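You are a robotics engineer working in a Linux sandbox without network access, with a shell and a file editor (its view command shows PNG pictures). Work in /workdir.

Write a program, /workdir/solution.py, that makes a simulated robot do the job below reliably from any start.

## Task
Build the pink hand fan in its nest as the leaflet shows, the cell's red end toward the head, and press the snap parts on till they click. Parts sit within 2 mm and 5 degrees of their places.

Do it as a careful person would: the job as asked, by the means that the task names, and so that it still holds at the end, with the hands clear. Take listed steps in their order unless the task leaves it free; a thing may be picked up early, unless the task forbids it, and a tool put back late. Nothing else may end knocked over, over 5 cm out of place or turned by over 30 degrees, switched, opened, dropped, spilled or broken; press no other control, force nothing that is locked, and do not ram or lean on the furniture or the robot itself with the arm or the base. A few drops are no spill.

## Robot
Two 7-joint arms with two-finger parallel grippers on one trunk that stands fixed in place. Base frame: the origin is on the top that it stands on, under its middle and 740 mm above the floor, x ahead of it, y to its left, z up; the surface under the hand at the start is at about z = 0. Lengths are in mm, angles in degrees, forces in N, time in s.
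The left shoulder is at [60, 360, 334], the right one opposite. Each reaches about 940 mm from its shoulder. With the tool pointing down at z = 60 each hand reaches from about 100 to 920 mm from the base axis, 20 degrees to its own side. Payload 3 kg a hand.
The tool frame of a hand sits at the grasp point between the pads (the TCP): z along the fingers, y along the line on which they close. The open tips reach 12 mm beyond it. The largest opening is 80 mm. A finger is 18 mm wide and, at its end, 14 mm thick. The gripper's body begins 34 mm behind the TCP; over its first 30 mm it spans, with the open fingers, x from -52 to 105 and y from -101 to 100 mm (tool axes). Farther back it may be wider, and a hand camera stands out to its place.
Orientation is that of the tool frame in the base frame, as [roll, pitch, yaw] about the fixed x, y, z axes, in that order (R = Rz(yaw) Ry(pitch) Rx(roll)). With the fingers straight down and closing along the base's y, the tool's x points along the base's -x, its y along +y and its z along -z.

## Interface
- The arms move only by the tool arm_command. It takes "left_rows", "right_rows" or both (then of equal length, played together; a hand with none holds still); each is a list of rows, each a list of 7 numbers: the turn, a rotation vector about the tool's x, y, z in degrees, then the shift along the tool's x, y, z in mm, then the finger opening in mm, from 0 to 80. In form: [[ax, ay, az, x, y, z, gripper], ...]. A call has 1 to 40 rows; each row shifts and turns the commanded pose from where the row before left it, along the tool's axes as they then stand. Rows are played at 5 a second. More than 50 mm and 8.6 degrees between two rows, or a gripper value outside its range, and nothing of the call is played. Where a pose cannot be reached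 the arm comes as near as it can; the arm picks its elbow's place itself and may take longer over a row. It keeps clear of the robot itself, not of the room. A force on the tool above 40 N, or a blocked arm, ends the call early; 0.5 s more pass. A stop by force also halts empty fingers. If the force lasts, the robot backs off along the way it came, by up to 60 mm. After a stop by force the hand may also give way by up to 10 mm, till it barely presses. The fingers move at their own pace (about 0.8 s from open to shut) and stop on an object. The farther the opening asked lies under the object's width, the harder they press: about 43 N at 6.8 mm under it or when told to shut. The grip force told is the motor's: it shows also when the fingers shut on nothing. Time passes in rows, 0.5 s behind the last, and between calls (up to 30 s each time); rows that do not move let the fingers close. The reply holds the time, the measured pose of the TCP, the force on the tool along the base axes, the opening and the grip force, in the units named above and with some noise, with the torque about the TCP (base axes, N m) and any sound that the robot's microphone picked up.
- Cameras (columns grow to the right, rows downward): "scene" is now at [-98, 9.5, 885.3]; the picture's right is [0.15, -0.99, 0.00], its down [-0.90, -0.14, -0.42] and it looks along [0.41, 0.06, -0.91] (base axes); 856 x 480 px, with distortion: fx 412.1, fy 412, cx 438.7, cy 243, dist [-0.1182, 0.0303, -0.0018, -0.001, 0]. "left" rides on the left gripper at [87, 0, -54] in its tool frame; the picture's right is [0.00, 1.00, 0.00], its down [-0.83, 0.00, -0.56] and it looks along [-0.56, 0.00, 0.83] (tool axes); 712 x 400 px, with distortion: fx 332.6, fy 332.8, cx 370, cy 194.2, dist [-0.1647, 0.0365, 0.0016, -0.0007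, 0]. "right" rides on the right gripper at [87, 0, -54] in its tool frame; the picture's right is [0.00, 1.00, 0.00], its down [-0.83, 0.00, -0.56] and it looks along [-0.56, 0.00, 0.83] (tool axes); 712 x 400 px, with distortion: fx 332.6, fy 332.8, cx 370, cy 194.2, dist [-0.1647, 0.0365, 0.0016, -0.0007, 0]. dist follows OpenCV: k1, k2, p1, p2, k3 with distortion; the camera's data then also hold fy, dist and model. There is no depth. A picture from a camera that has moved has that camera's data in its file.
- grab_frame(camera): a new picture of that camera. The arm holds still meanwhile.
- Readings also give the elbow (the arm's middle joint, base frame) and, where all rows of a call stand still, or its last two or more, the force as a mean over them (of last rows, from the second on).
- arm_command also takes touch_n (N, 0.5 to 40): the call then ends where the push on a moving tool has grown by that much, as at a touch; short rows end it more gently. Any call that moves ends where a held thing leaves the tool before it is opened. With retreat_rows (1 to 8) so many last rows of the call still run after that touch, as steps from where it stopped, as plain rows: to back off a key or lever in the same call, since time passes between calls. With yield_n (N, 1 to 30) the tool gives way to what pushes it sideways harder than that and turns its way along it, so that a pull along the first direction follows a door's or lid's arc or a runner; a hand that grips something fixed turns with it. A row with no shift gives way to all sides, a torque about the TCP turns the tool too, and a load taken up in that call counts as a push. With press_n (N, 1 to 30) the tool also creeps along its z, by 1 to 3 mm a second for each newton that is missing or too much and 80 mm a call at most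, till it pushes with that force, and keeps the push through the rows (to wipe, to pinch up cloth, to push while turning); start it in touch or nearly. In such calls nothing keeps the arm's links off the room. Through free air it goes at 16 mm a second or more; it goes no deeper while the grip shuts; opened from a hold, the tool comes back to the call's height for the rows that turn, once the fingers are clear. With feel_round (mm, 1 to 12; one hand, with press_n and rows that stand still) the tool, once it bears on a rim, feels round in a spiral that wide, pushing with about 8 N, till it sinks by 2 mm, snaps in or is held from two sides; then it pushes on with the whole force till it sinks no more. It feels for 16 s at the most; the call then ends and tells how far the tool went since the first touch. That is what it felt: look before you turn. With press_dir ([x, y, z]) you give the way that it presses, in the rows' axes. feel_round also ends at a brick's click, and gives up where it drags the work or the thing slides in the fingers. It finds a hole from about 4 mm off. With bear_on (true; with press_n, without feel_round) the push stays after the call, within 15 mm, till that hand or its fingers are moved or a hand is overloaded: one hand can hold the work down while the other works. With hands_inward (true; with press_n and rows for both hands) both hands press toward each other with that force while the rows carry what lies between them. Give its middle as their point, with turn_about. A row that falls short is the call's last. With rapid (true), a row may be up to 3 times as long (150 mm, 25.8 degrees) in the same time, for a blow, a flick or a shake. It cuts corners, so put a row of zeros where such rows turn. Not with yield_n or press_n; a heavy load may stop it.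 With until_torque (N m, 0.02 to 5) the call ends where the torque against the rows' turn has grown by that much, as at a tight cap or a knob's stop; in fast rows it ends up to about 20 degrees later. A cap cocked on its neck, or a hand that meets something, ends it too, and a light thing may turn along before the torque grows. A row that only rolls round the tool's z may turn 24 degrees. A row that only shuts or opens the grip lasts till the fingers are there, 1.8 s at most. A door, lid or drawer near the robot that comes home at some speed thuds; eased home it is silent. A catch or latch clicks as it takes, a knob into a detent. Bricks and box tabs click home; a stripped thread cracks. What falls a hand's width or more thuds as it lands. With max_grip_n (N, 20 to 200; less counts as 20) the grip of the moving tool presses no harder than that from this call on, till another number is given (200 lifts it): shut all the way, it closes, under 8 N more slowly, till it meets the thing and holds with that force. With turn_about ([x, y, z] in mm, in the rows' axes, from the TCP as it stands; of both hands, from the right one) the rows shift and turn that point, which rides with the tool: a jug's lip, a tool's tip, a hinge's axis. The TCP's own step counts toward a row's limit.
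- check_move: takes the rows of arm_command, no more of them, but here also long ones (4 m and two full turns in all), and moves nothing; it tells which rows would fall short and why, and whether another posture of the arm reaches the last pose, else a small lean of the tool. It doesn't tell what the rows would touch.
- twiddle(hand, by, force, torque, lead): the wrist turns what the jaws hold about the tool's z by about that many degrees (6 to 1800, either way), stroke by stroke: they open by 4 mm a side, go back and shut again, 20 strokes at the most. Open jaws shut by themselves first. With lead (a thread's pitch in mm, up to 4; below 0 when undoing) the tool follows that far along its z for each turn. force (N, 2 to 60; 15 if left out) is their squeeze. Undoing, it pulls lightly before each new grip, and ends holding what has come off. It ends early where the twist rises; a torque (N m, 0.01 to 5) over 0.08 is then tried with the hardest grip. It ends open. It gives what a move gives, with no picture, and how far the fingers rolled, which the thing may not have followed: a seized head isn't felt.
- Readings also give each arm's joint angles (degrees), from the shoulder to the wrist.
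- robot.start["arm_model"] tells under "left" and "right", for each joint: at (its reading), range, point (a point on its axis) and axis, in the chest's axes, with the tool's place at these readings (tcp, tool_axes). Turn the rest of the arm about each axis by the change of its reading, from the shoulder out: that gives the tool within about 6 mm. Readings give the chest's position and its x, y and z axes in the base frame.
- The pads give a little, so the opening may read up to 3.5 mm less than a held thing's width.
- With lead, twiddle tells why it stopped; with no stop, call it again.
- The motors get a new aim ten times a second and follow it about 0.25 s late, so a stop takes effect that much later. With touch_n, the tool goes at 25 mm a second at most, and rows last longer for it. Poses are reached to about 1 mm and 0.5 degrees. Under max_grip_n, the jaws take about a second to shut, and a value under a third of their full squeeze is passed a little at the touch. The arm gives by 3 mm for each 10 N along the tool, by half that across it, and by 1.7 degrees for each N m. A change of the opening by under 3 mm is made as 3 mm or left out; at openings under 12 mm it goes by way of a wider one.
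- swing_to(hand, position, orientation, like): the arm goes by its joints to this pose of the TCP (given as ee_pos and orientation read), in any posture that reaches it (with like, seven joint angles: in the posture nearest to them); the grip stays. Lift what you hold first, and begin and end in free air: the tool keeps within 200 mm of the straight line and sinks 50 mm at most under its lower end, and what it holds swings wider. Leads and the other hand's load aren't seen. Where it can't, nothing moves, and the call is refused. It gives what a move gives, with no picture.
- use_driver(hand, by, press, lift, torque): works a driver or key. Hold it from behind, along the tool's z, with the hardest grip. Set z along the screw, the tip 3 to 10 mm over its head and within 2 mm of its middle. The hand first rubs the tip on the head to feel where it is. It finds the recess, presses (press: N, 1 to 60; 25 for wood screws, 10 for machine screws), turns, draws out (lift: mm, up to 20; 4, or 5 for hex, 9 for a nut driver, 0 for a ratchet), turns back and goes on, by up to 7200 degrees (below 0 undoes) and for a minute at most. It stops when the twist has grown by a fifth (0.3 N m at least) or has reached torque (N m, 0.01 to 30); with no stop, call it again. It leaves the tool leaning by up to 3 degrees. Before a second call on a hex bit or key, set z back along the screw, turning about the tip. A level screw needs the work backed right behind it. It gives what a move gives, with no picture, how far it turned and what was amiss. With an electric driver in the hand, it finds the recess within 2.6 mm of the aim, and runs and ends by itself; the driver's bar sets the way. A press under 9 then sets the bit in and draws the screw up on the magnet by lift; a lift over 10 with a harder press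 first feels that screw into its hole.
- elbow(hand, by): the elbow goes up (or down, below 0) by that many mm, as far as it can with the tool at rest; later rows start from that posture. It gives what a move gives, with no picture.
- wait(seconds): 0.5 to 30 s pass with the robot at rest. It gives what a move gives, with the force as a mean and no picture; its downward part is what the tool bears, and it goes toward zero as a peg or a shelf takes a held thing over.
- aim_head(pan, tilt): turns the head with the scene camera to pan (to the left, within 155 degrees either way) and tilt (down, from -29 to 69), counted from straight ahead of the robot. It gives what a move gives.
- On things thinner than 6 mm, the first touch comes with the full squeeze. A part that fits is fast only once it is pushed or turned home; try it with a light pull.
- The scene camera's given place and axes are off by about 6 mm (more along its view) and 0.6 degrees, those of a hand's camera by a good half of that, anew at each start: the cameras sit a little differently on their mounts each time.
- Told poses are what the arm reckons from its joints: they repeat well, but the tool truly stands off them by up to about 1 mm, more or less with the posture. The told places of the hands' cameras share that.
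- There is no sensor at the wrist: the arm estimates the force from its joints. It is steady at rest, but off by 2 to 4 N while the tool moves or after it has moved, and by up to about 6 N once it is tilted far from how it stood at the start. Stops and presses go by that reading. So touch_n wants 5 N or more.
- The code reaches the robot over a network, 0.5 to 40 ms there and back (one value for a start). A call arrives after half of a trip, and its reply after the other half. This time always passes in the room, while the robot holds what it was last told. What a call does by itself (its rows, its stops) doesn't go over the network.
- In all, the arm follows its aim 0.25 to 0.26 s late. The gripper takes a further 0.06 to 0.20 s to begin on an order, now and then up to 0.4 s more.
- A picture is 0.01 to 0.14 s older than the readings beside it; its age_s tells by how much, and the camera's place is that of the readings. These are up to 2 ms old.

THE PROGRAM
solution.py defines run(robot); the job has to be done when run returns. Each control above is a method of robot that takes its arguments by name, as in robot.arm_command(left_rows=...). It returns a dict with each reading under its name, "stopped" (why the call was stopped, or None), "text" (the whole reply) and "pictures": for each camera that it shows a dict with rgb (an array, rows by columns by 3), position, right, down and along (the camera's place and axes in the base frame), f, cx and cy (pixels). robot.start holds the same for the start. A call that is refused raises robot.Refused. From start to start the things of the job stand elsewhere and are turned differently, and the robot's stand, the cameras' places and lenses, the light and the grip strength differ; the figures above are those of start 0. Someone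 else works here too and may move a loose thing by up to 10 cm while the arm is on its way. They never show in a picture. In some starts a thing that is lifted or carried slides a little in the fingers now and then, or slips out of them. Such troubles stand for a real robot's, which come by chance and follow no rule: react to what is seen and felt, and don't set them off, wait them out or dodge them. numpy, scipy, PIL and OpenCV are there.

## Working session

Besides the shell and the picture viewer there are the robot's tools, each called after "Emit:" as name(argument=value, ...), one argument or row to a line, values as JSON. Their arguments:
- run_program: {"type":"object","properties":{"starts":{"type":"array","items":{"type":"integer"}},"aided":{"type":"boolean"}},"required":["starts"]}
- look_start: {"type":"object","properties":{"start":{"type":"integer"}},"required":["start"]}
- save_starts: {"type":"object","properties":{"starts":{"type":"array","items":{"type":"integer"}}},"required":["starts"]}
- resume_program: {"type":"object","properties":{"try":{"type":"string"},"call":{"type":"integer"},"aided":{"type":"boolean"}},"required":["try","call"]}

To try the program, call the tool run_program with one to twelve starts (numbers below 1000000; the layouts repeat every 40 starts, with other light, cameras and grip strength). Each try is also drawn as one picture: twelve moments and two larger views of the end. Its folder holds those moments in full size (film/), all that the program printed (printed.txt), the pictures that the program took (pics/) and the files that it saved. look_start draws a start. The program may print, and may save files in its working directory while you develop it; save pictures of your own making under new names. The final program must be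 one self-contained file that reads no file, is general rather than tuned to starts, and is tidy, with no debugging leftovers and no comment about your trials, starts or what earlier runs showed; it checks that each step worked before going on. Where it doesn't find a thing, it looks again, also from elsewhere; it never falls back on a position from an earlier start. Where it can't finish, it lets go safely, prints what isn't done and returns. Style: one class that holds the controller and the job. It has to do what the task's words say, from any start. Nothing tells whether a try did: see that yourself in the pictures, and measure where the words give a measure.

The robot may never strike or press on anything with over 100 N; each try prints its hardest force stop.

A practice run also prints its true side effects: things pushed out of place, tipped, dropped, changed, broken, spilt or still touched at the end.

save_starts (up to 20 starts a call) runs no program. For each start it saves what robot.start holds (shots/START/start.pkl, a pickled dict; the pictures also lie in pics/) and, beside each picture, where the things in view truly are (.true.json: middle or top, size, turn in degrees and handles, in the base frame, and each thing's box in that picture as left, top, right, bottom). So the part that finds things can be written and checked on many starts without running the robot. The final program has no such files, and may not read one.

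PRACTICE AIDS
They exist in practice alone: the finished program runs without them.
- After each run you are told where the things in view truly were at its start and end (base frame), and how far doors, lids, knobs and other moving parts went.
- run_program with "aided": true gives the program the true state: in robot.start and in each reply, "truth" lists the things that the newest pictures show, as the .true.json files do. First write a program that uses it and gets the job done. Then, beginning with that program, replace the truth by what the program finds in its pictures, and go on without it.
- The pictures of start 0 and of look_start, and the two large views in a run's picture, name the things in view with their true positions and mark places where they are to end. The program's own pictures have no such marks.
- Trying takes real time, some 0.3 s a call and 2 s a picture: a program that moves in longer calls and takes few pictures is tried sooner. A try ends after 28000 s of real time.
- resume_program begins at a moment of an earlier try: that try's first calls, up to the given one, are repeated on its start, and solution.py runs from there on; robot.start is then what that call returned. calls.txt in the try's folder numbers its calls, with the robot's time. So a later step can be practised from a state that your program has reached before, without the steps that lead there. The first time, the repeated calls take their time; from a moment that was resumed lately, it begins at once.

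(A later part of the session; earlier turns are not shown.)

View /workdir/pics/b.png

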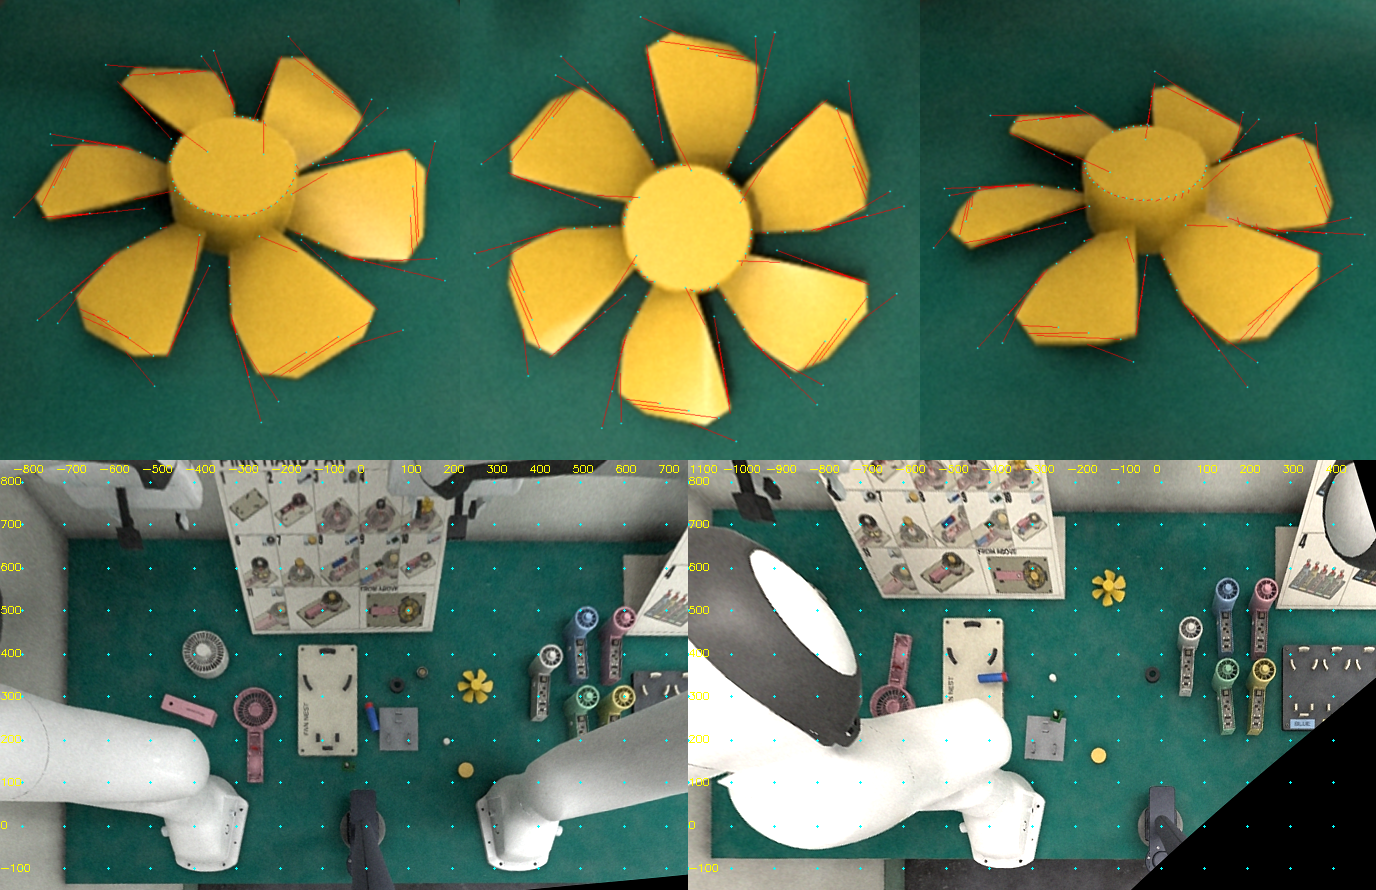

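```bash
cd /workdir; ls; ls dev; cat dev/kin.py; cat dev/base.py
```

```text
dev
pics
runs
shots
solution.py
start0
backcams.pkl
base.py
e1.py
e2.py
e3.py
e4.py
edge.py
f_nest.py
f_parts.py
f_parts2.py
f_parts3.py
fx37.pkl
kin.py
nest37.pkl
t1.py
t2.py
t3.py
vt.py
import numpy as np
from scipy.spatial.transform import Rotation as Rot
SH={'left':np.array([60.,360,334]),'right':np.array([60.,-360,334])}
SG={'left':np.array([-1,1,-1,1,-1,1,-1.]),'right':np.ones(7)}
LO=np.array([-164,-99,-164,6,-164,-33,-209.]); HI=np.array([164,99,164,174,164,179,119.])
def rz(a):
    a=np.radians(a); c,s=np.cos(a),np.sin(a); o=np.zeros_like(c)
    return np.stack([c,-s,o,s,c,o,o,o,o+1],-1).reshape(np.shape(a)+(3,3))
def ry(a):
    a=np.radians(a); c,s=np.cos(a),np.sin(a); o=np.zeros_like(c)
    return np.stack([c,o,s,o,o+1,o,-s,o,c],-1).reshape(np.shape(a)+(3,3))
OFF=np.array([[0,0,0],[0,0,0],[82.5,0,316],[-82.5,0,384],[0,0,0],[-88,0,0],[0,0,207.]])
def frames(h,q):
    q=np.asarray(q,float)*SG[h]; R=np.eye(3); p=SH[h]+0*q[...,:3]; out=[]
    for i in range(7):
        R=R@(rz,ry)[i%2](q[...,i]); out.append((p,R)); p=p+R@OFF[i]
    return out+[(p,R)]
def ik(h,p,R,q7,margin=2):
    R6=R@rz(-q7*SG[h][6]); W=p-207*R[...,:,2]+88*R6[...,:,0]
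    s6=np.einsum('...ji,...j->...i',R6,SH[h]-W); D2=(s6**2).sum(-1)
    a,b=np.hypot(82.5,316),np.hypot(82.5,384)
    with np.errstate(invalid='ignore'):
        q4=np.degrees(np.arccos((D2-a*a-b*b)/(2*a*b))+np.arctan2(82.5,316)+np.arctan2(82.5,384))
        s4=-(ry(-q4)@OFF[2]+OFF[3]); f=np.degrees(np.arcsin(-s6[...,1]/s4[...,0]))
    out=[]
    for q5 in (f,(360-f)%360-180):
        q6=np.degrees(np.arctan2(s4[...,0]*np.cos(np.radians(q5)),s4[...,2])-np.arctan2(s6[...,0],s6[...,2])); q6=(q6+90)%360-90
        R3=R6@ry(-q6)@rz(-q5)@ry(-q4)
        for s in (1,-1):
            q=np.stack([np.degrees(np.arctan2(s*R3[...,1,2],s*R3[...,0,2])),s*np.degrees(np.arccos(np.clip(R3[...,2,2],-1,1))),np.degrees(np.arctan2(s*R3[...,2,1],-s*R3[...,2,0])),q4,q5,q6,q7*SG[h][6]+0*q4],-1)*SG[h]
            out.append(q)
    q=np.stack(out,-2)
    return q,((q>LO+margin)&(q<HI-margin)).all(-1)
import numpy as np, cv2, pickle, json
from scipy.spatial.transform import Rotation as Rot

def down(yaw=0.0, pitch=0.0):
    """tool down; yaw 0: camera on the robot's side. pitch>0 tips the fingers forward (away from camera)"""
    return Rot.from_euler('z', yaw, degrees=True).as_matrix() @ np.diag([-1.,1,-1]) @ Rot.from_euler('y', -pitch, degrees=True).as_matrix()

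class B:
    def __init__(s, robot):
        s.r = robot; s.last = robot.start; s.grip = {'left':80,'right':80}; s.shots=[]
        s.truth={}
        s.note(robot.start)
    def note(s, rep):
        s.last = {**s.last, **rep}
        for t in rep.get('truth', []) or []:
            s.truth[t['name']] = t
        return rep
    def pose(s, h):
        return np.array(s.last[h+'_ee_pos'], float), Rot.from_euler('xyz', s.last[h+'_orientation'], degrees=True).as_matrix()
    def rows(s, h, p, R, grip=None, step=40., turn=8.):
        p0, R0 = s.pose(h)
        if R is None: R = R0
        if grip is not None: s.grip[h] = grip
        rv = Rot.from_matrix(R0.T @ R).as_rotvec(degrees=True)
        n = max(1, int(np.ceil(max(np.linalg.norm(np.array(p)-p0)/step, np.linalg.norm(rv)/turn))))
        out = []
        for i in range(n):
            Ri = R0 @ Rot.from_rotvec(rv*i/n, degrees=True).as_matrix()
            out.append([*map(float, rv/n), *map(float, Ri.T @ (np.array(p)-p0)/n), float(s.grip[h])])
        return out
    def move(s, h, p, R=None, grip=None, step=40., turn=8., **kw):
        rows = s.rows(h, p, R, grip, step, turn)
        for i in range(0, len(rows), 40):
            rep = s.note(s.r.arm_command(**{h+'_rows': rows[i:i+40]}, **kw))
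            if rep['stopped']: break
        q, Q = s.pose(h)
        print('move', h, np.round(p,1), 'err', np.round(q-p,1), 'ang', None if R is None else round(np.degrees(Rot.from_matrix(Q.T@R).magnitude()),2), 'F', rep[h+'_force'], 'w', rep[h+'_grip_width'], rep['stopped'], 't', rep['time'], rep.get('sound'), list(rep.get('pictures',{})))
        return rep
    def snap(s, cam, tag):
        rep = s.note(s.r.grab_frame(camera=cam))
        d = {k:v for k,v in s.last.items() if k not in ('pictures','arm_model')}
        d['pic'] = rep['pictures'][cam]; d['tag']=tag; d['cam']=cam
        s.shots.append(d)
        return d['pic']
    def save(s):
        pickle.dump(s.shots, open('shots.pkl','wb'))
    def view(s, h, target, dist, yaw=0, pitch=0, **kw):
        R = down(yaw, pitch)
        al = R @ np.array([-0.5624,0,0.8268])
        p = np.array(target,float) - al*dist - R @ np.array([87,0,-54.])
        return s.move(h, p, R, **kw)
    def q(s,h): return np.array(s.last[h+'_joint angles'],float)
    def posture(s,h,p,R,flip=None):
        q,ok=ik(h,np.array(p,float),R,np.arange(-205,118,1.),4)
        q=q[ok]
        if not len(q): return None
        e=frames(h,q)[3][0][:,2]
        c=-e*0.5+np.abs(q-s.q(h)).sum(-1)*0.1+np.abs(q[:,2])*0.3+np.clip(q[:,3]-160,0,99)*3
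        if flip is not None: c+=1000*((np.abs(q[:,4])>90)!=flip)
        return q[np.argmin(c)]
    def swing(s,h,p,R,flip=None,q=None):
        if q is None: q=s.posture(h,p,R,flip)
        if q is None: print('no ik',p); return
        t=s.last['time']
        try:
            rep=s.note(s.r.swing_to(hand=h,position=[float(v) for v in p],orientation=[float(v) for v in Rot.from_matrix(R).as_euler('xyz',degrees=True)],like=[float(v) for v in q]))
        except s.r.Refused as e:
            print('REFUSED',h,np.round(p),np.round(q),e); return
        print('swing',h,np.round(p),'err',np.round(s.pose(h)[0]-p,1),'q',np.round(q),'dq',np.round(s.q(h)-q),rep['stopped'],'dt',round(rep['time']-t,1))
        return rep
    def viewpose(s,target,dist,yaw=0,pitch=0):
        R = down(yaw, pitch)
        return np.array(target,float) - R @ np.array([-0.5624,0,0.8268])*dist - R @ np.array([87,0,-54.]), R
    def look(s,h,target,dist,yaw=0,pitch=0,tag='',flip=None):
        if s.swing(h,*s.viewpose(target,dist,yaw,pitch),flip):
            s.note(s.r.wait(seconds=0.5))
            s.snap(h,tag)
```

```bash
cd /workdir; cat dev/vt.py; cat dev/edge.py; cat dev/f_nest.py
```

```text
import numpy as np, cv2, pickle
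from scipy.spatial.transform import Rotation as Rot
np.set_printoptions(suppress=True,linewidth=200,precision=2)
def camof(pic,fix=None):
    R=np.array([pic['right'],pic['down'],pic['along']],float); U,_,V=np.linalg.svd(R); R=U@V
    p=np.array(pic['position'],float)
    if fix is not None:
        p=p+R.T@fix[:3]; R=Rot.from_rotvec(fix[3:],degrees=True).as_matrix().T@R
    return dict(R=R,p=p,f=np.array([pic['f'],pic['fy']]),c=np.array([pic['cx'],pic['cy']]),k=np.array(pic['dist']),rgb=pic['rgb'])
def proj(c,P):
    v=(np.asarray(P,float)-c['p'])@c['R'].T; x,y=v[...,0]/v[...,2],v[...,1]/v[...,2]; r=x*x+y*y; k=c['k']
    g=1+k[0]*r+k[1]*r*r
    return np.stack([x*g+2*k[2]*x*y+k[3]*(r+2*x*x),y*g+k[2]*(r+2*y*y)+2*k[3]*x*y],-1)*c['f']+c['c']
def ray(c,uv):
    K=np.array([[c['f'][0],0,c['c'][0]],[0,c['f'][1],c['c'][1]],[0,0,1]])
    n=cv2.undistortPointsIter(np.array(uv,float).reshape(-1,1,2),K,c['k'],None,None,(3,30,1e-8))[:,0]
    return np.c_[n,np.ones(len(n))]@c['R']
def onplane(c,uv,z):
    d=ray(c,uv); return c['p']+d*((z-c['p'][2])/d[:,2:])
def ortho(c,o,yaw,xr,yr,z,s=5,gain=1.5,grid=10):
    """picture right = local +x, up = local +y"""
    X,Y=np.meshgrid(np.arange(xr[0],xr[1],1/s),np.arange(yr[1],yr[0],-1/s)); a=np.radians(yaw)
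    P=np.stack([o[0]+X*np.cos(a)-Y*np.sin(a),o[1]+X*np.sin(a)+Y*np.cos(a),0*X+z],-1)
    uv=proj(c,P).astype('f4'); im=cv2.convertScaleAbs(cv2.remap(c['rgb'],uv[...,0],uv[...,1],cv2.INTER_CUBIC)[...,::-1].copy(),alpha=gain)
    if grid:
        for x in range(int(np.ceil(xr[0]/grid))*grid,int(xr[1]),grid):
            for y in range(int(np.ceil(yr[0]/grid))*grid,int(yr[1]),grid):
                cv2.circle(im,(int(round((x-xr[0])*s)),int(round((yr[1]-y)*s))),1,(255,255,0),-1)
            cv2.putText(im,str(x),(int((x-xr[0])*s)-8,12),0,.35,(0,255,255))
        for y in range(int(np.ceil(yr[0]/grid))*grid,int(yr[1]),grid): cv2.putText(im,str(y),(0,int((yr[1]-y)*s)+3),0,.35,(0,255,255))
    return im
from vt import *
from scipy.spatial import ConvexHull
from scipy.ndimage import map_coordinates, gaussian_filter1d
from scipy.optimize import least_squares
TINT=dict(pink=(1,-1,0),light=(.4,.3,.3),dark=(-.3,-.4,-.3),yellow=(.6,.4,-1),blue=(-.3,-.7,1),red=(1,-.7,-.3),green=(0,1,-1.2),black=(.5,-1,0),pale=(1,0,0))
def circle(r,x=0,y=0,n=48,a0=0,a1=None):
    a=np.radians(np.arange(n)*360/n if a1 is None else np.linspace(a0,a1,n)); return np.c_[x+r*np.cos(a),y+r*np.sin(a)]
def rect(x0,x1,y0,y1): return np.array([[x0,y0],[x1,y0],[x1,y1],[x0,y1]],float)
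def prism(o,z0,z1,tint,ns=None,crease=False,axes=np.eye(3),at=(0,0,0),nv=2,bottom=True):
    o=np.asarray(o,float); d=np.roll(o,-1,0)-o; L=np.linalg.norm(d,axis=1); t=np.c_[d/L[:,None],0*L]; n=np.c_[t[:,1],-t[:,0],0*L]; up=np.array([0,0,1.])
    ns=np.ones(len(o),int) if ns is None else np.resize(ns,len(o)); E=[]
    for i in range(len(o)):
        for k in range(ns[i]):
            p=o[i]+d[i]*(k+.5)/ns[i]
            E.append([[*p,z1],t[i],n[i],up,[crease,0,0]])
            if bottom: E.append([[*p,z0],t[i],n[i],-up,[0,0,0]])
        for k in range(nv): E.append([[*o[i],z0+(z1-z0)*(k+.5)/nv],up,n[i],n[i-1],[0,0,0]])
    E=np.array(E,float); cr=E[:,4,0]>0; E=E[:,:4]@np.asarray(axes); E[:,0]+=at
    V=np.r_[np.c_[o,0*L+z0],np.c_[o,0*L+max(z1,z0+.01)]]@np.asarray(axes)+at
    return dict(E=E,crease=cr,V=V,tint=tint)
def hits(V,c,D):
    H=ConvexHull(V).equations; den=D@H[:,:3].T; t=-(H[:,:3]@c+H[:,3])/np.where(abs(den)<1e-9,1e-9,den)
    a=np.where(den<0,t,0).max(1); b=np.where(den>=0,t,1e9).min(1); return np.where(a<b,a,np.inf)
def select(model,c,blockers=()):
    out=[]
    for s in model:
        if s['tint'] is None: out.append((np.zeros(len(s['E']),bool),)*3); continue
        P,T,A,B=s['E'].transpose(1,0,2); v=c-P; fa,fb=(A*v).sum(1)>0,(B*v).sum(1)>0
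        cr=s['crease']&fa&fb; keep=(fa!=fb)|cr
        m=np.cross(v,T); m/=np.linalg.norm(m,axis=1)[:,None]; m*=np.sign((m*np.where(cr[:,None],A,A+B)).sum(1))[:,None]
        for o in model:
            if o is not s:
                for off in (.8,-.8):
                    h=hits(o['V'],c,P+off*m-c); keep&=~((h<.995)|((h<np.inf)&(o['tint']==s['tint'])&~cr&(off>0)))
        for V in blockers: keep&=hits(V,c,P-c)>1
        out.append((keep,m,cr))
    return out
def measure(cam,model,R,p,reach,blockers=()):
    """returns index info and image targets"""
    c=R.T@(cam['p']-p); sel=select(model,c,[(V-p)@R for V in blockers]); img=cam['rgb'].astype('f4'); res=[]
    for j,(s,(keep,m,cr)) in enumerate(zip(model,sel)):
        if not keep.any(): continue
        i=np.flatnonzero(keep); P=s['E'][i,0]@R.T+p; u=proj(cam,P); t=proj(cam,P+.1*s['E'][i,1]@R.T)-u; t/=np.linalg.norm(t,axis=1)[:,None]
        n=np.c_[t[:,1],-t[:,0]]; n*=np.sign(((proj(cam,P+.1*m[i]@R.T)-u)*n).sum(1))[:,None]
        v=(P-cam['p'])@cam['R'].T
        ins=(u>4).all(1)&(u<np.array(img.shape[1::-1])-5).all(1)&(v[:,2]>.45*np.linalg.norm(v,axis=1))
        k=np.arange(-reach-2,reach+2.01,.5); g=u[:,None,None]+n[:,None,None]*k[None,:,None,None]+t[:,None,None]*np.array([-1.5,0,1.5])[None,None,:,None]
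        col=cv2.remap(img,g[...,0].reshape(len(u),-1).astype('f4'),g[...,1].reshape(len(u),-1).astype('f4'),cv2.INTER_LINEAR,borderMode=cv2.BORDER_REPLICATE).reshape(len(u),len(k),3,3).mean(2)
        w=np.where(cr[i][:,None],TINT['light'],TINT[s['tint']]); f=-gaussian_filter1d((col*w[:,None]).sum(2),1.6,order=1,axis=1)*2
        b=np.argmax((f*np.exp(-.5*(k/reach)**2))[:,3:-3],1)+3; r=np.arange(len(u))
        for _ in range(2): b=np.clip(b+np.argmax(np.c_[f[r,b-1],f[r,b],f[r,b+1]],1)-1,2,len(k)-3)
        l,cc,rr=f[r,b-1],f[r,b],f[r,b+1]; off=k[b]+.25*np.clip((l-rr)/np.minimum(l-2*cc+rr,-1e-6),-1,1)
        ok=ins&(cc>1.5)
        res.append((j,i[ok],(u+n*off[:,None])[ok],n[ok],np.clip(cc[ok]/6,0,1)))
    return res
def resid(cam,model,R,p,meas):
    return np.concatenate([((proj(cam,model[j]['E'][i,0]@R.T+p)-u)*n).sum(1)*w for j,i,u,n,w in meas]+[np.zeros(0)])
def fingers(s,pad=1.5):
    h=s['cam']; R=Rot.from_euler('xyz',s[h+'_orientation'],degrees=True).as_matrix(); p=np.array(s[h+'_ee_pos']); w=s[h+'_grip_width']/2; out=[]
    for g in (1,-1):
        V=[[x*(a+pad),g*(w+y),z] for x in (1,-1) for a,y,z in ((9,-4-pad,12+pad),(9,15+pad,12+pad),(9,-4-pad,-12),(13,42,-40),(13,8,-40))]
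        out.append(np.array(V)@R.T+p)
    return out
def rzm(a): return Rot.from_euler('z',a,degrees=True).as_matrix()
def draw(cam,model,R,p,meas,sc=2):
    im=cv2.resize(cv2.convertScaleAbs(cam['rgb'][...,::-1].copy(),alpha=1.4),None,fx=sc,fy=sc,interpolation=cv2.INTER_CUBIC); U=[]
    for j,i,u,n,w in meas:
        q=proj(cam,model[j]['E'][i,0]@R.T+p); U.append(q)
        for a,b in zip(q,u):
            a=tuple(((a+.5)*sc-.5).round().astype(int)); b=tuple(((b+.5)*sc-.5).round().astype(int))
            cv2.line(im,a,b,(0,0,255),1); cv2.circle(im,a,1,(255,255,0),-1)
    U=(np.concatenate(U)*sc); c=(U.max(0)+U.min(0))/2; r=int((U.max(0)-U.min(0)).max()/2+8*sc)
    return cv2.rotate(cv2.getRectSubPix(im,(2*r,2*r),tuple(map(float,c))),cv2.ROTATE_180)
def bundle(shots,build,par,free,pose,fixes,fit_fix=False,per_view=0.,reaches=(10,6,4,3,2.5,2.5),tilt=False,out='pics/b.png',show=(0,1,2,3),size=500,freez=False,sc=3):
    """pose: x,y,z,yaw"""
    hs=sorted({s['cam'] for s in shots}); x=np.r_[[par[k] for k in free],pose,np.concatenate([fixes[h] for h in hs]),np.zeros(3*len(shots))]; nf=len(free)
    act=np.r_[np.ones(nf),1,1,freez,1,np.full(6*len(hs),fit_fix),np.full(3*len(shots),per_view>0)].astype(bool); x0=x.copy()
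    cache={}
    def un(x):
        key=tuple(x[:nf])
        if key not in cache: cache.clear(); cache[key]=build({**par,**dict(zip(free,x))})
        fx={h:x[nf+4+6*i:nf+10+6*i] for i,h in enumerate(hs)}
        return cache[key],rzm(x[nf+3]),x[nf:nf+3],fx,x[nf+4+6*len(hs):].reshape(-1,3)
    for reach in reaches:
        m,R,p,fx,dv=un(x); M=[measure(camof(s['pic'],fx[s['cam']]),m,R,p+d,reach,fingers(s)) for s,d in zip(shots,dv)]
        def F(y):
            z=x.copy(); z[act]=y; m,R,p,fx,dv=un(z)
            return np.r_[np.concatenate([resid(camof(s['pic'],fx[s['cam']]),m,R,p+d,me) for s,d,me in zip(shots,dv,M)]),dv.ravel()*(.4/max(per_view,1e-3)),(z-x0)[:nf+4]*.05]
        y=x[act].copy()
        for it in range(2):
            r=F(y); J=np.array([(F(y+e*1e-3)-r)/1e-3 for e in np.eye(len(y))]).T
            for k in range(6):
                rr=r if k==0 else r+J@dy; w=1/np.sqrt(1+(rr/(reach/6))**2); w[-(3*len(shots)+nf+4):]=1
                dy=-np.linalg.lstsq(J*w[:,None],r*w,rcond=1e-9)[0]
            y+=dy
        x[act]=y
    m,R,p,fx,dv=un(x); r=F(y)
    print('par',{k:round(float(v),2) for k,v in zip(free,x)},'\npose',x[nf:nf+4],'fix',fx,'med',round(np.median(abs(r)),3),'n',len(r))
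    if per_view: print('dv',' '.join(str(d) for d in dv))
    if out: cv2.imwrite(out,np.hstack([cv2.resize(draw(camof(shots[i]['pic'],fx[shots[i]['cam']]),m,R,p+dv[i],M[i],sc),(size,size),interpolation=cv2.INTER_AREA) for i in show]))
    return {**par,**dict(zip(free,x))},x[nf:nf+4],fx
import sys; sys.path.insert(0,'dev')
from edge import *
S=pickle.load(open('runs/007_start37/shots.pkl','rb'))
def nest(p):
    z=p['z']; h=z+p['h']
    m=[prism(rect(p['x0'],p['x1'],-p['w'],p['w']),0,z,'pale',[40,20],nv=0,bottom=False),
       prism(rect(p['e0'],p['e1'],-p['ew'],p['ew']),z,h,'dark',[2,6],nv=0)]
    for g in (1,-1): m.append(prism(rect(p['s0'],p['s1'],*sorted((g*p['sy0'],g*p['sy1']))),z,h,'dark',[6,2],nv=0))
    for a in (0,p['a'],-p['a']): m.append(prism(np.r_[circle(p['r1'],n=9,a0=a-p['da'],a1=a+p['da']),circle(p['r0'],n=9,a0=a+p['da'],a1=a-p['da'])],z,h,'dark',nv=0))
    for x in (p['bx0'],p['bx1']):
        for g in (1,-1): m.append(prism(circle(p['br'],x,g*p['by'],12),z,z+p['bh'],'dark',nv=0))
    return m
par=dict(z=10,h=7,x0=-183,x1=68,w=66.5,e0=-171,e1=-165,ew=11.5,s0=-154,s1=-136,sy0=18,sy1=25,a=115,da=19,r0=49,r1=56,bx0=-173,bx1=58,by=57,br=3.7,bh=1)
if __name__=='__main__':
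    sh=[s for s in S if s['tag']=='nest']
    fx={'left':np.zeros(6),'right':np.zeros(6)}
    par,pose,fx=bundle(sh,nest,par,[],[411,34,0,0],fx,True,0,(12,8,5),out=None)
    par,pose,fx=bundle(sh,nest,par,[k for k in par if k!='z'],pose,fx,True,0.4,(5,4,3,2.5),show=(2,8,10),size=600,freez=True)
    pickle.dump((par,pose,fx),open('dev/nest37.pkl','wb'))
```

View /workdir/start0/pics/000_scene.png

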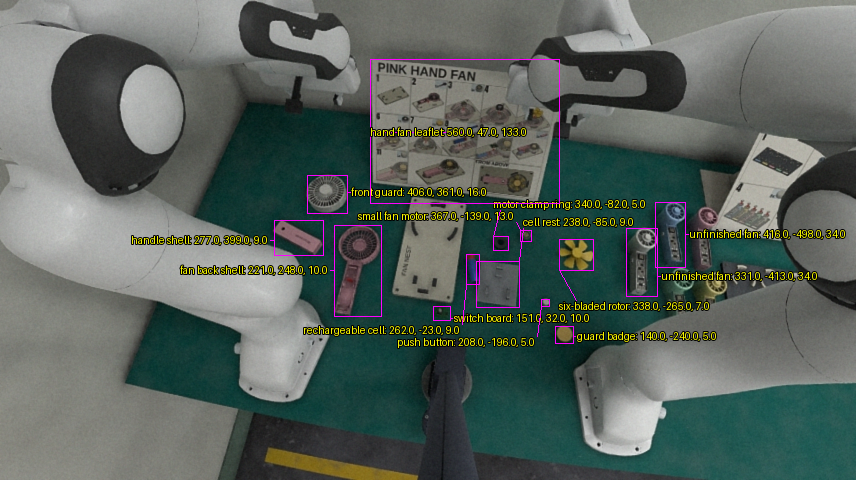

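```bash
cd /workdir; cat dev/f_parts.py dev/f_parts2.py dev/f_parts3.py | cut -c1-260; ls runs pics
```

```text
import sys; sys.path.insert(0,'dev')
from edge import *
from f_nest import nest
S=pickle.load(open('runs/007_start37/shots.pkl','rb'))
par,pose,fx=pickle.load(open('dev/nest37.pkl','rb'))
T=lambda n:[s for s in S if s['tag']==n]
pose[2]=0
par,pose,fx=bundle(T('nest'),nest,par,[],pose,fx,True,0.4,(3,2.5),out=None)
pickle.dump(fx,open('dev/fx37.pkl','wb'))
ims=[]
def go(n,f,par,pose,sh=None,show=(0,2),**k):
    print('--',n); sh=sh or T(n)
    _,pose,_=bundle(sh,f,par,[],pose,fx,False,0,(6,4),out=None)
    r=bundle(sh,f,par,list(par),pose,fx,False,.3,(5,4,3,2.5,2.5),out='pics/t.png',show=show,size=400,sc=4,**k); ims.append(cv2.imread('pics/t.png')); return r
go('push button',lambda p:[prism(circle(p['r'],n=36),0,p['h'],'light',crease=True,nv=2)],dict(r=7.5,h=9),[436,-102,0,0])
go('guard badge',lambda p:[prism(circle(p['r']),0,p['h'],'yellow',crease=True)],dict(r=18,h=10),[463,-190,0,0])
go('small fan motor',lambda p:[prism(circle(p['r']),p['h']-1,p['h'],'pale',nv=0),prism(circle(p['r1']),p['h']+.01,p['h']+.02,'dark',nv=0),prism(circle(p['r2']),p['h']+.03,p['h']+.04,'light',nv=0),prism(circle(p['r3'],n=24),p['h']+.05,p['h3'],'yellow',nv=0),pri
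go('guard',lambda p:[prism(circle(p['r'],n=72),0,p['h'],'light',crease=True),prism(circle(p['rb']),p['hb0'],p['hb'],'pale',crease=True,nv=0,bottom=False)],dict(r=48,h=23,rb=14,hb0=24,hb=32),[503,417,0,0])
go('six-bladed rotor',lambda p:[prism(circle(p['r']),0,p['h'],'yellow',crease=True,nv=0,bottom=False)],dict(r=12,h=14),[558,-292,0,0])
def board(p):
    return [prism(rect(p['x0'],p['x1'],-p['w'],p['w']),0,p['t'],'green',[12,10],nv=0),prism(rect(-p['s'],p['s'],-p['s'],p['s']),p['t'],p['hs'],'black',[5],nv=1),prism(circle(p['r'],n=16),p['hs'],p['h'],'light',nv=3,bottom=False),
      prism(rect(p['c0'],p['c1'],-p['cw'],p['cw']),p['t'],p['t']+1,'black',[3],nv=0)]+[prism(circle(p['hr'],p['hx'],g*p['hy'],12),p['t']+.01,p['t']+.02,'dark',nv=0) for g in (1,-1)]
go('switch board',board,dict(x0=-20,x1=12,w=12,t=1.6,s=6,hs=9,r=3,h=20,c0=-18,c1=-12,cw=3,hr=2,hx=-15,hy=7.5),[385.7,-360.4,0,-20],T('switch board')[:2],show=(0,1))
cv2.imwrite('pics/b.png',np.vstack([np.hstack(ims[i:i+2]) for i in (0,2,4)]))
import sys; sys.path.insert(0,'dev')
from edge import *
from f_nest import nest
S=pickle.load(open('runs/007_start37/shots.pkl','rb'))
fx=pickle.load(open('dev/fx37.pkl','rb'))
T=lambda n:[s for s in S if s['tag']==n]
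def back(p):
    return [prism(circle(p['r'],n=72),0,p['h'],'pink'),prism(circle(p['rl'],n=72),p['h'],p['hl'],'pink',bottom=False,nv=0),prism(rect(p['x0'],-44,-p['w'],p['w']),0,p['hh'],'pink',[30,8],nv=0)]
par,pose,_=bundle(T('back'),back,dict(r=48,h=16,rl=46,hl=20,x0=-168,w=17,hh=8),[],[438.4,192.6,0,-8],fx,False,0,(8,4),out=None)
par,pose,_=bundle(T('back'),back,par,list(par),pose,fx,False,.3,(4,3,2.5,2.5),out=None)
R=rzm(pose[3]); sh=T('back')
# per-view refit so that details can be triangulated
cams=[]
import io,contextlib
for s in sh:
    with contextlib.redirect_stdout(io.StringIO()):
        _,ps,_=bundle([s],back,par,[],pose,fx,False,0,(3,2.5),out=None)
    c=camof(s['pic'],fx['left']); Rs=rzm(ps[3]); c['p']=Rs.T@(c['p']-ps[:3]); c['R']=c['R']@Rs; cams.append(c)
pickle.dump(cams,open('dev/backcams.pkl','wb'))
def red(p): return [prism(rect(p['x0'],p['x1'],-p['w'],p['w']),8,p['h'],'red',[2,6],nv=3,bottom=False)]
bundle(sh[4:],red,dict(x0=-92,x1=-89.5,w=6,h=18),['x0','x1','w','h'],pose,fx,False,0.1,(5,4,3),out=None)
a=ortho(cams[6],[0,0],0,(-120,-40),(-20,20),14,10,1.6,5); b=ortho(cams[10],[0,0],0,(-175,-95),(-20,20),10,10,1.6,5)
c=ortho(cams[2],[0,0],0,(-55,25),(-20,20),8,10,1.6,5); d=ortho(cams[6],[0,0],0,(-120,-40),(-20,20),10,10,1.6,5)
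def side(c,xr,y,s=10):
    c=dict(c); M=np.array([[1,0,0],[0,0,-1],[0,1,0.]]); c['p']=M.T@c['p']; c['R']=c['R']@M
    return ortho(c,[0,0],0,xr,(-5,25),-y,s,1.6,5)
e=side(cams[5],(-120,-40),7.5); f=side(cams[9],(-175,-95),17)
r=fx['right']; g=ortho(camof(S[27]['pic'],r),[557.6,-292.3],0,(-45,45),(-45,45),5,8.89,1.3,10)
h=ortho(camof(S[31]['pic'],r),[358,-249],81,(-45,45),(-45,45),9,8.89,1.5,10)
cv2.imwrite('pics/b.png',np.vstack([np.hstack([b,a]),np.hstack([c,d]),np.hstack([f,e]),np.hstack([g[:800,:800],h[:800,:800]])]))
import sys; sys.path.insert(0,'dev')
from edge import *
import json
S=pickle.load(open('runs/007_start37/shots.pkl','rb'))
fx=pickle.load(open('dev/fx37.pkl','rb'))
T=lambda n:[s for s in S if s['tag']==n]
V=np.array([(-1.5,13),(-8.7,38.7),(-3.5,42.2),(9.5,39),(15,34.7),(14,23.5),(7.5,11)])-[-.3,.7]
V=(V@rzm(82)[:2,:2])[::-1]; print(V)
def rotor(p):
    o=np.array([[p[f'x{i}'],p[f'y{i}']] for i in range(7)])
    m=[prism(circle(12.5),0,14,'yellow',crease=True,nv=0,bottom=False)]
    for k in range(6): m.append(prism(o,-.5,.5,'yellow',[4,3,1,3,1,6,1],nv=0,axes=(rzm(60*k)@Rot.from_euler('xy',[p['t'],p['u']],degrees=True).as_matrix()).T,at=(0,0,p['z'])))
    return m
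par={'t':15,'z':5,'u':0}
for i in range(7): par[f'x{i}'],par[f'y{i}']=V[i]*[1,1.03]
par,pose,_=bundle(T('six-bladed rotor'),rotor,par,['t','z'],[557.6,-292.3,0,82],fx,False,0,(8,5,4),out=None)
par,pose,_=bundle(T('six-bladed rotor'),rotor,par,list(par),pose,fx,False,0.3,(4,3,3,2.5),out='pics/t.png',show=(0,2,3),size=460)
ims=[]
for s in (0,27):
    d=pickle.load(open(f'shots/{s}/start.pkl','rb'))
    ims.append(ortho(camof(d['pictures']['scene']),[0,0],-90,(-1100 if s else -850,500 if s else 750),(-150,850),0,.43,1.3,100))
a=np.hstack(ims); t=cv2.imread('pics/t.png')
cv2.imwrite('pics/b.png',np.vstack([t[:,:a.shape[1]],a]))
pics:
a.png
b.png
m0.png
m1.png
m2.png
m3.png
m4.png
t.png

runs:
003_start0
004_start0
005_start37
006_start37
007_start37
```

```bash
cd /workdir; python -c "
import pickle,cv2,numpy as np
S=pickle.load(open('runs/004_start0/shots.pkl','rb'))
for i,s in enumerate(S): print(i,s['tag'],s['cam'],end='; ')
ims=[cv2.convertScaleAbs(S[i]['pic']['rgb'][...,::-1].copy(),alpha=1.4) for i in (0,2,4,6)]
cv2.imwrite('pics/a.png',np.vstack([np.hstack(ims[:2]),np.hstack(ims[2:])]))
"; cat shots/0/pics/000_scene.true.json | head -c 1500
```

```text
0 leaf195_170 right; 1 leaf195_47 right; 2 leaf195_-80 right; 3 leaf120_170 right; 4 leaf120_47 right; 5 leaf120_-80 right; 6 leaf60_170 right; 7 leaf60_47 right; 8 leaf60_-80 right; 9 part right; 10 part right; 11 part right; 12 part right; 13 part right; 14 part right; 15 part right; 16 part left; 17 part left; 18 part left; 19 part left; {"time_s": 0.0, "things": [{"name": "fan back shell", "centre": [221.0, 248.0, 10.0], "size": [96.0, 216.0, 20.0], "yaw": -90.0, "tilt": 0, "foot_top_z": [0.0, 20.0], "box": [334, 225, 381, 316]}, {"name": "small fan motor", "centre": [367.0, -139.0, 13.0], "size": [24.0, 24.0, 25.0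], "yaw": 31.0, "tilt": 0, "foot_top_z": [0.0, 25.0], "box": [520, 230, 531, 241]}, {"name": "switch board", "centre": [151.0, 32.0, 10.0], "size": [24.0, 32.0, 20.0], "yaw": -8.0, "tilt": 0, "foot_top_z": [0.0, 20.0], "box": [433, 306, 450, 320]}, {"name": "motor clamp ring", "centre": [340.0, -82.0, 5.0], "size": [34.0, 34.0, 10.0], "yaw": 143.0, "tilt": 0, "foot_top_z": [0.0, 10.0], "box": [493, 236, 508, 250]}, {"name": "six-bladed rotor", "centre": [338.0, -265.0, 7.0], "size": [82.0, 80.0, 14.0], "yaw": 21.0, "tilt": 0, "foot_top_z": [0.0, 14.0], "box": [559, 239, 593, 270]}, {"name": "front guard", "centre": [406.0, 361.0, 16.0], "size": [96.0, 96.0, 32.0], "yaw": -105.0, "tilt": 0, "foot_top_z": [0.0, 32.0], "box": [307, 175, 347, 213]}, {"name": "guard badge", "centre": [140.0, -240.0, 5.0], "size": [36.0, 36.0, 10.0], "yaw": 80.0, "tilt": 0, "foot_top_z": [0.0, 10.0], "box": [555, 326, 573, 343]}, {"name": "rechargeable cell", "centre": [262.0, -23.0, 9.0], "size": [18.0, 65.0, 18.0], "yaw": 106.0, "tilt": 151, "foot_top_z": [-3.0, 21.0], "box": [466, 254, 479, 284]}, {"name": "handle shell", "centre": [277.0, 399.0, 9.0], "size": [34.0, 119.0, 17.0], "yaw": -19.0, "tilt": 0, "foot_top_z"
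```

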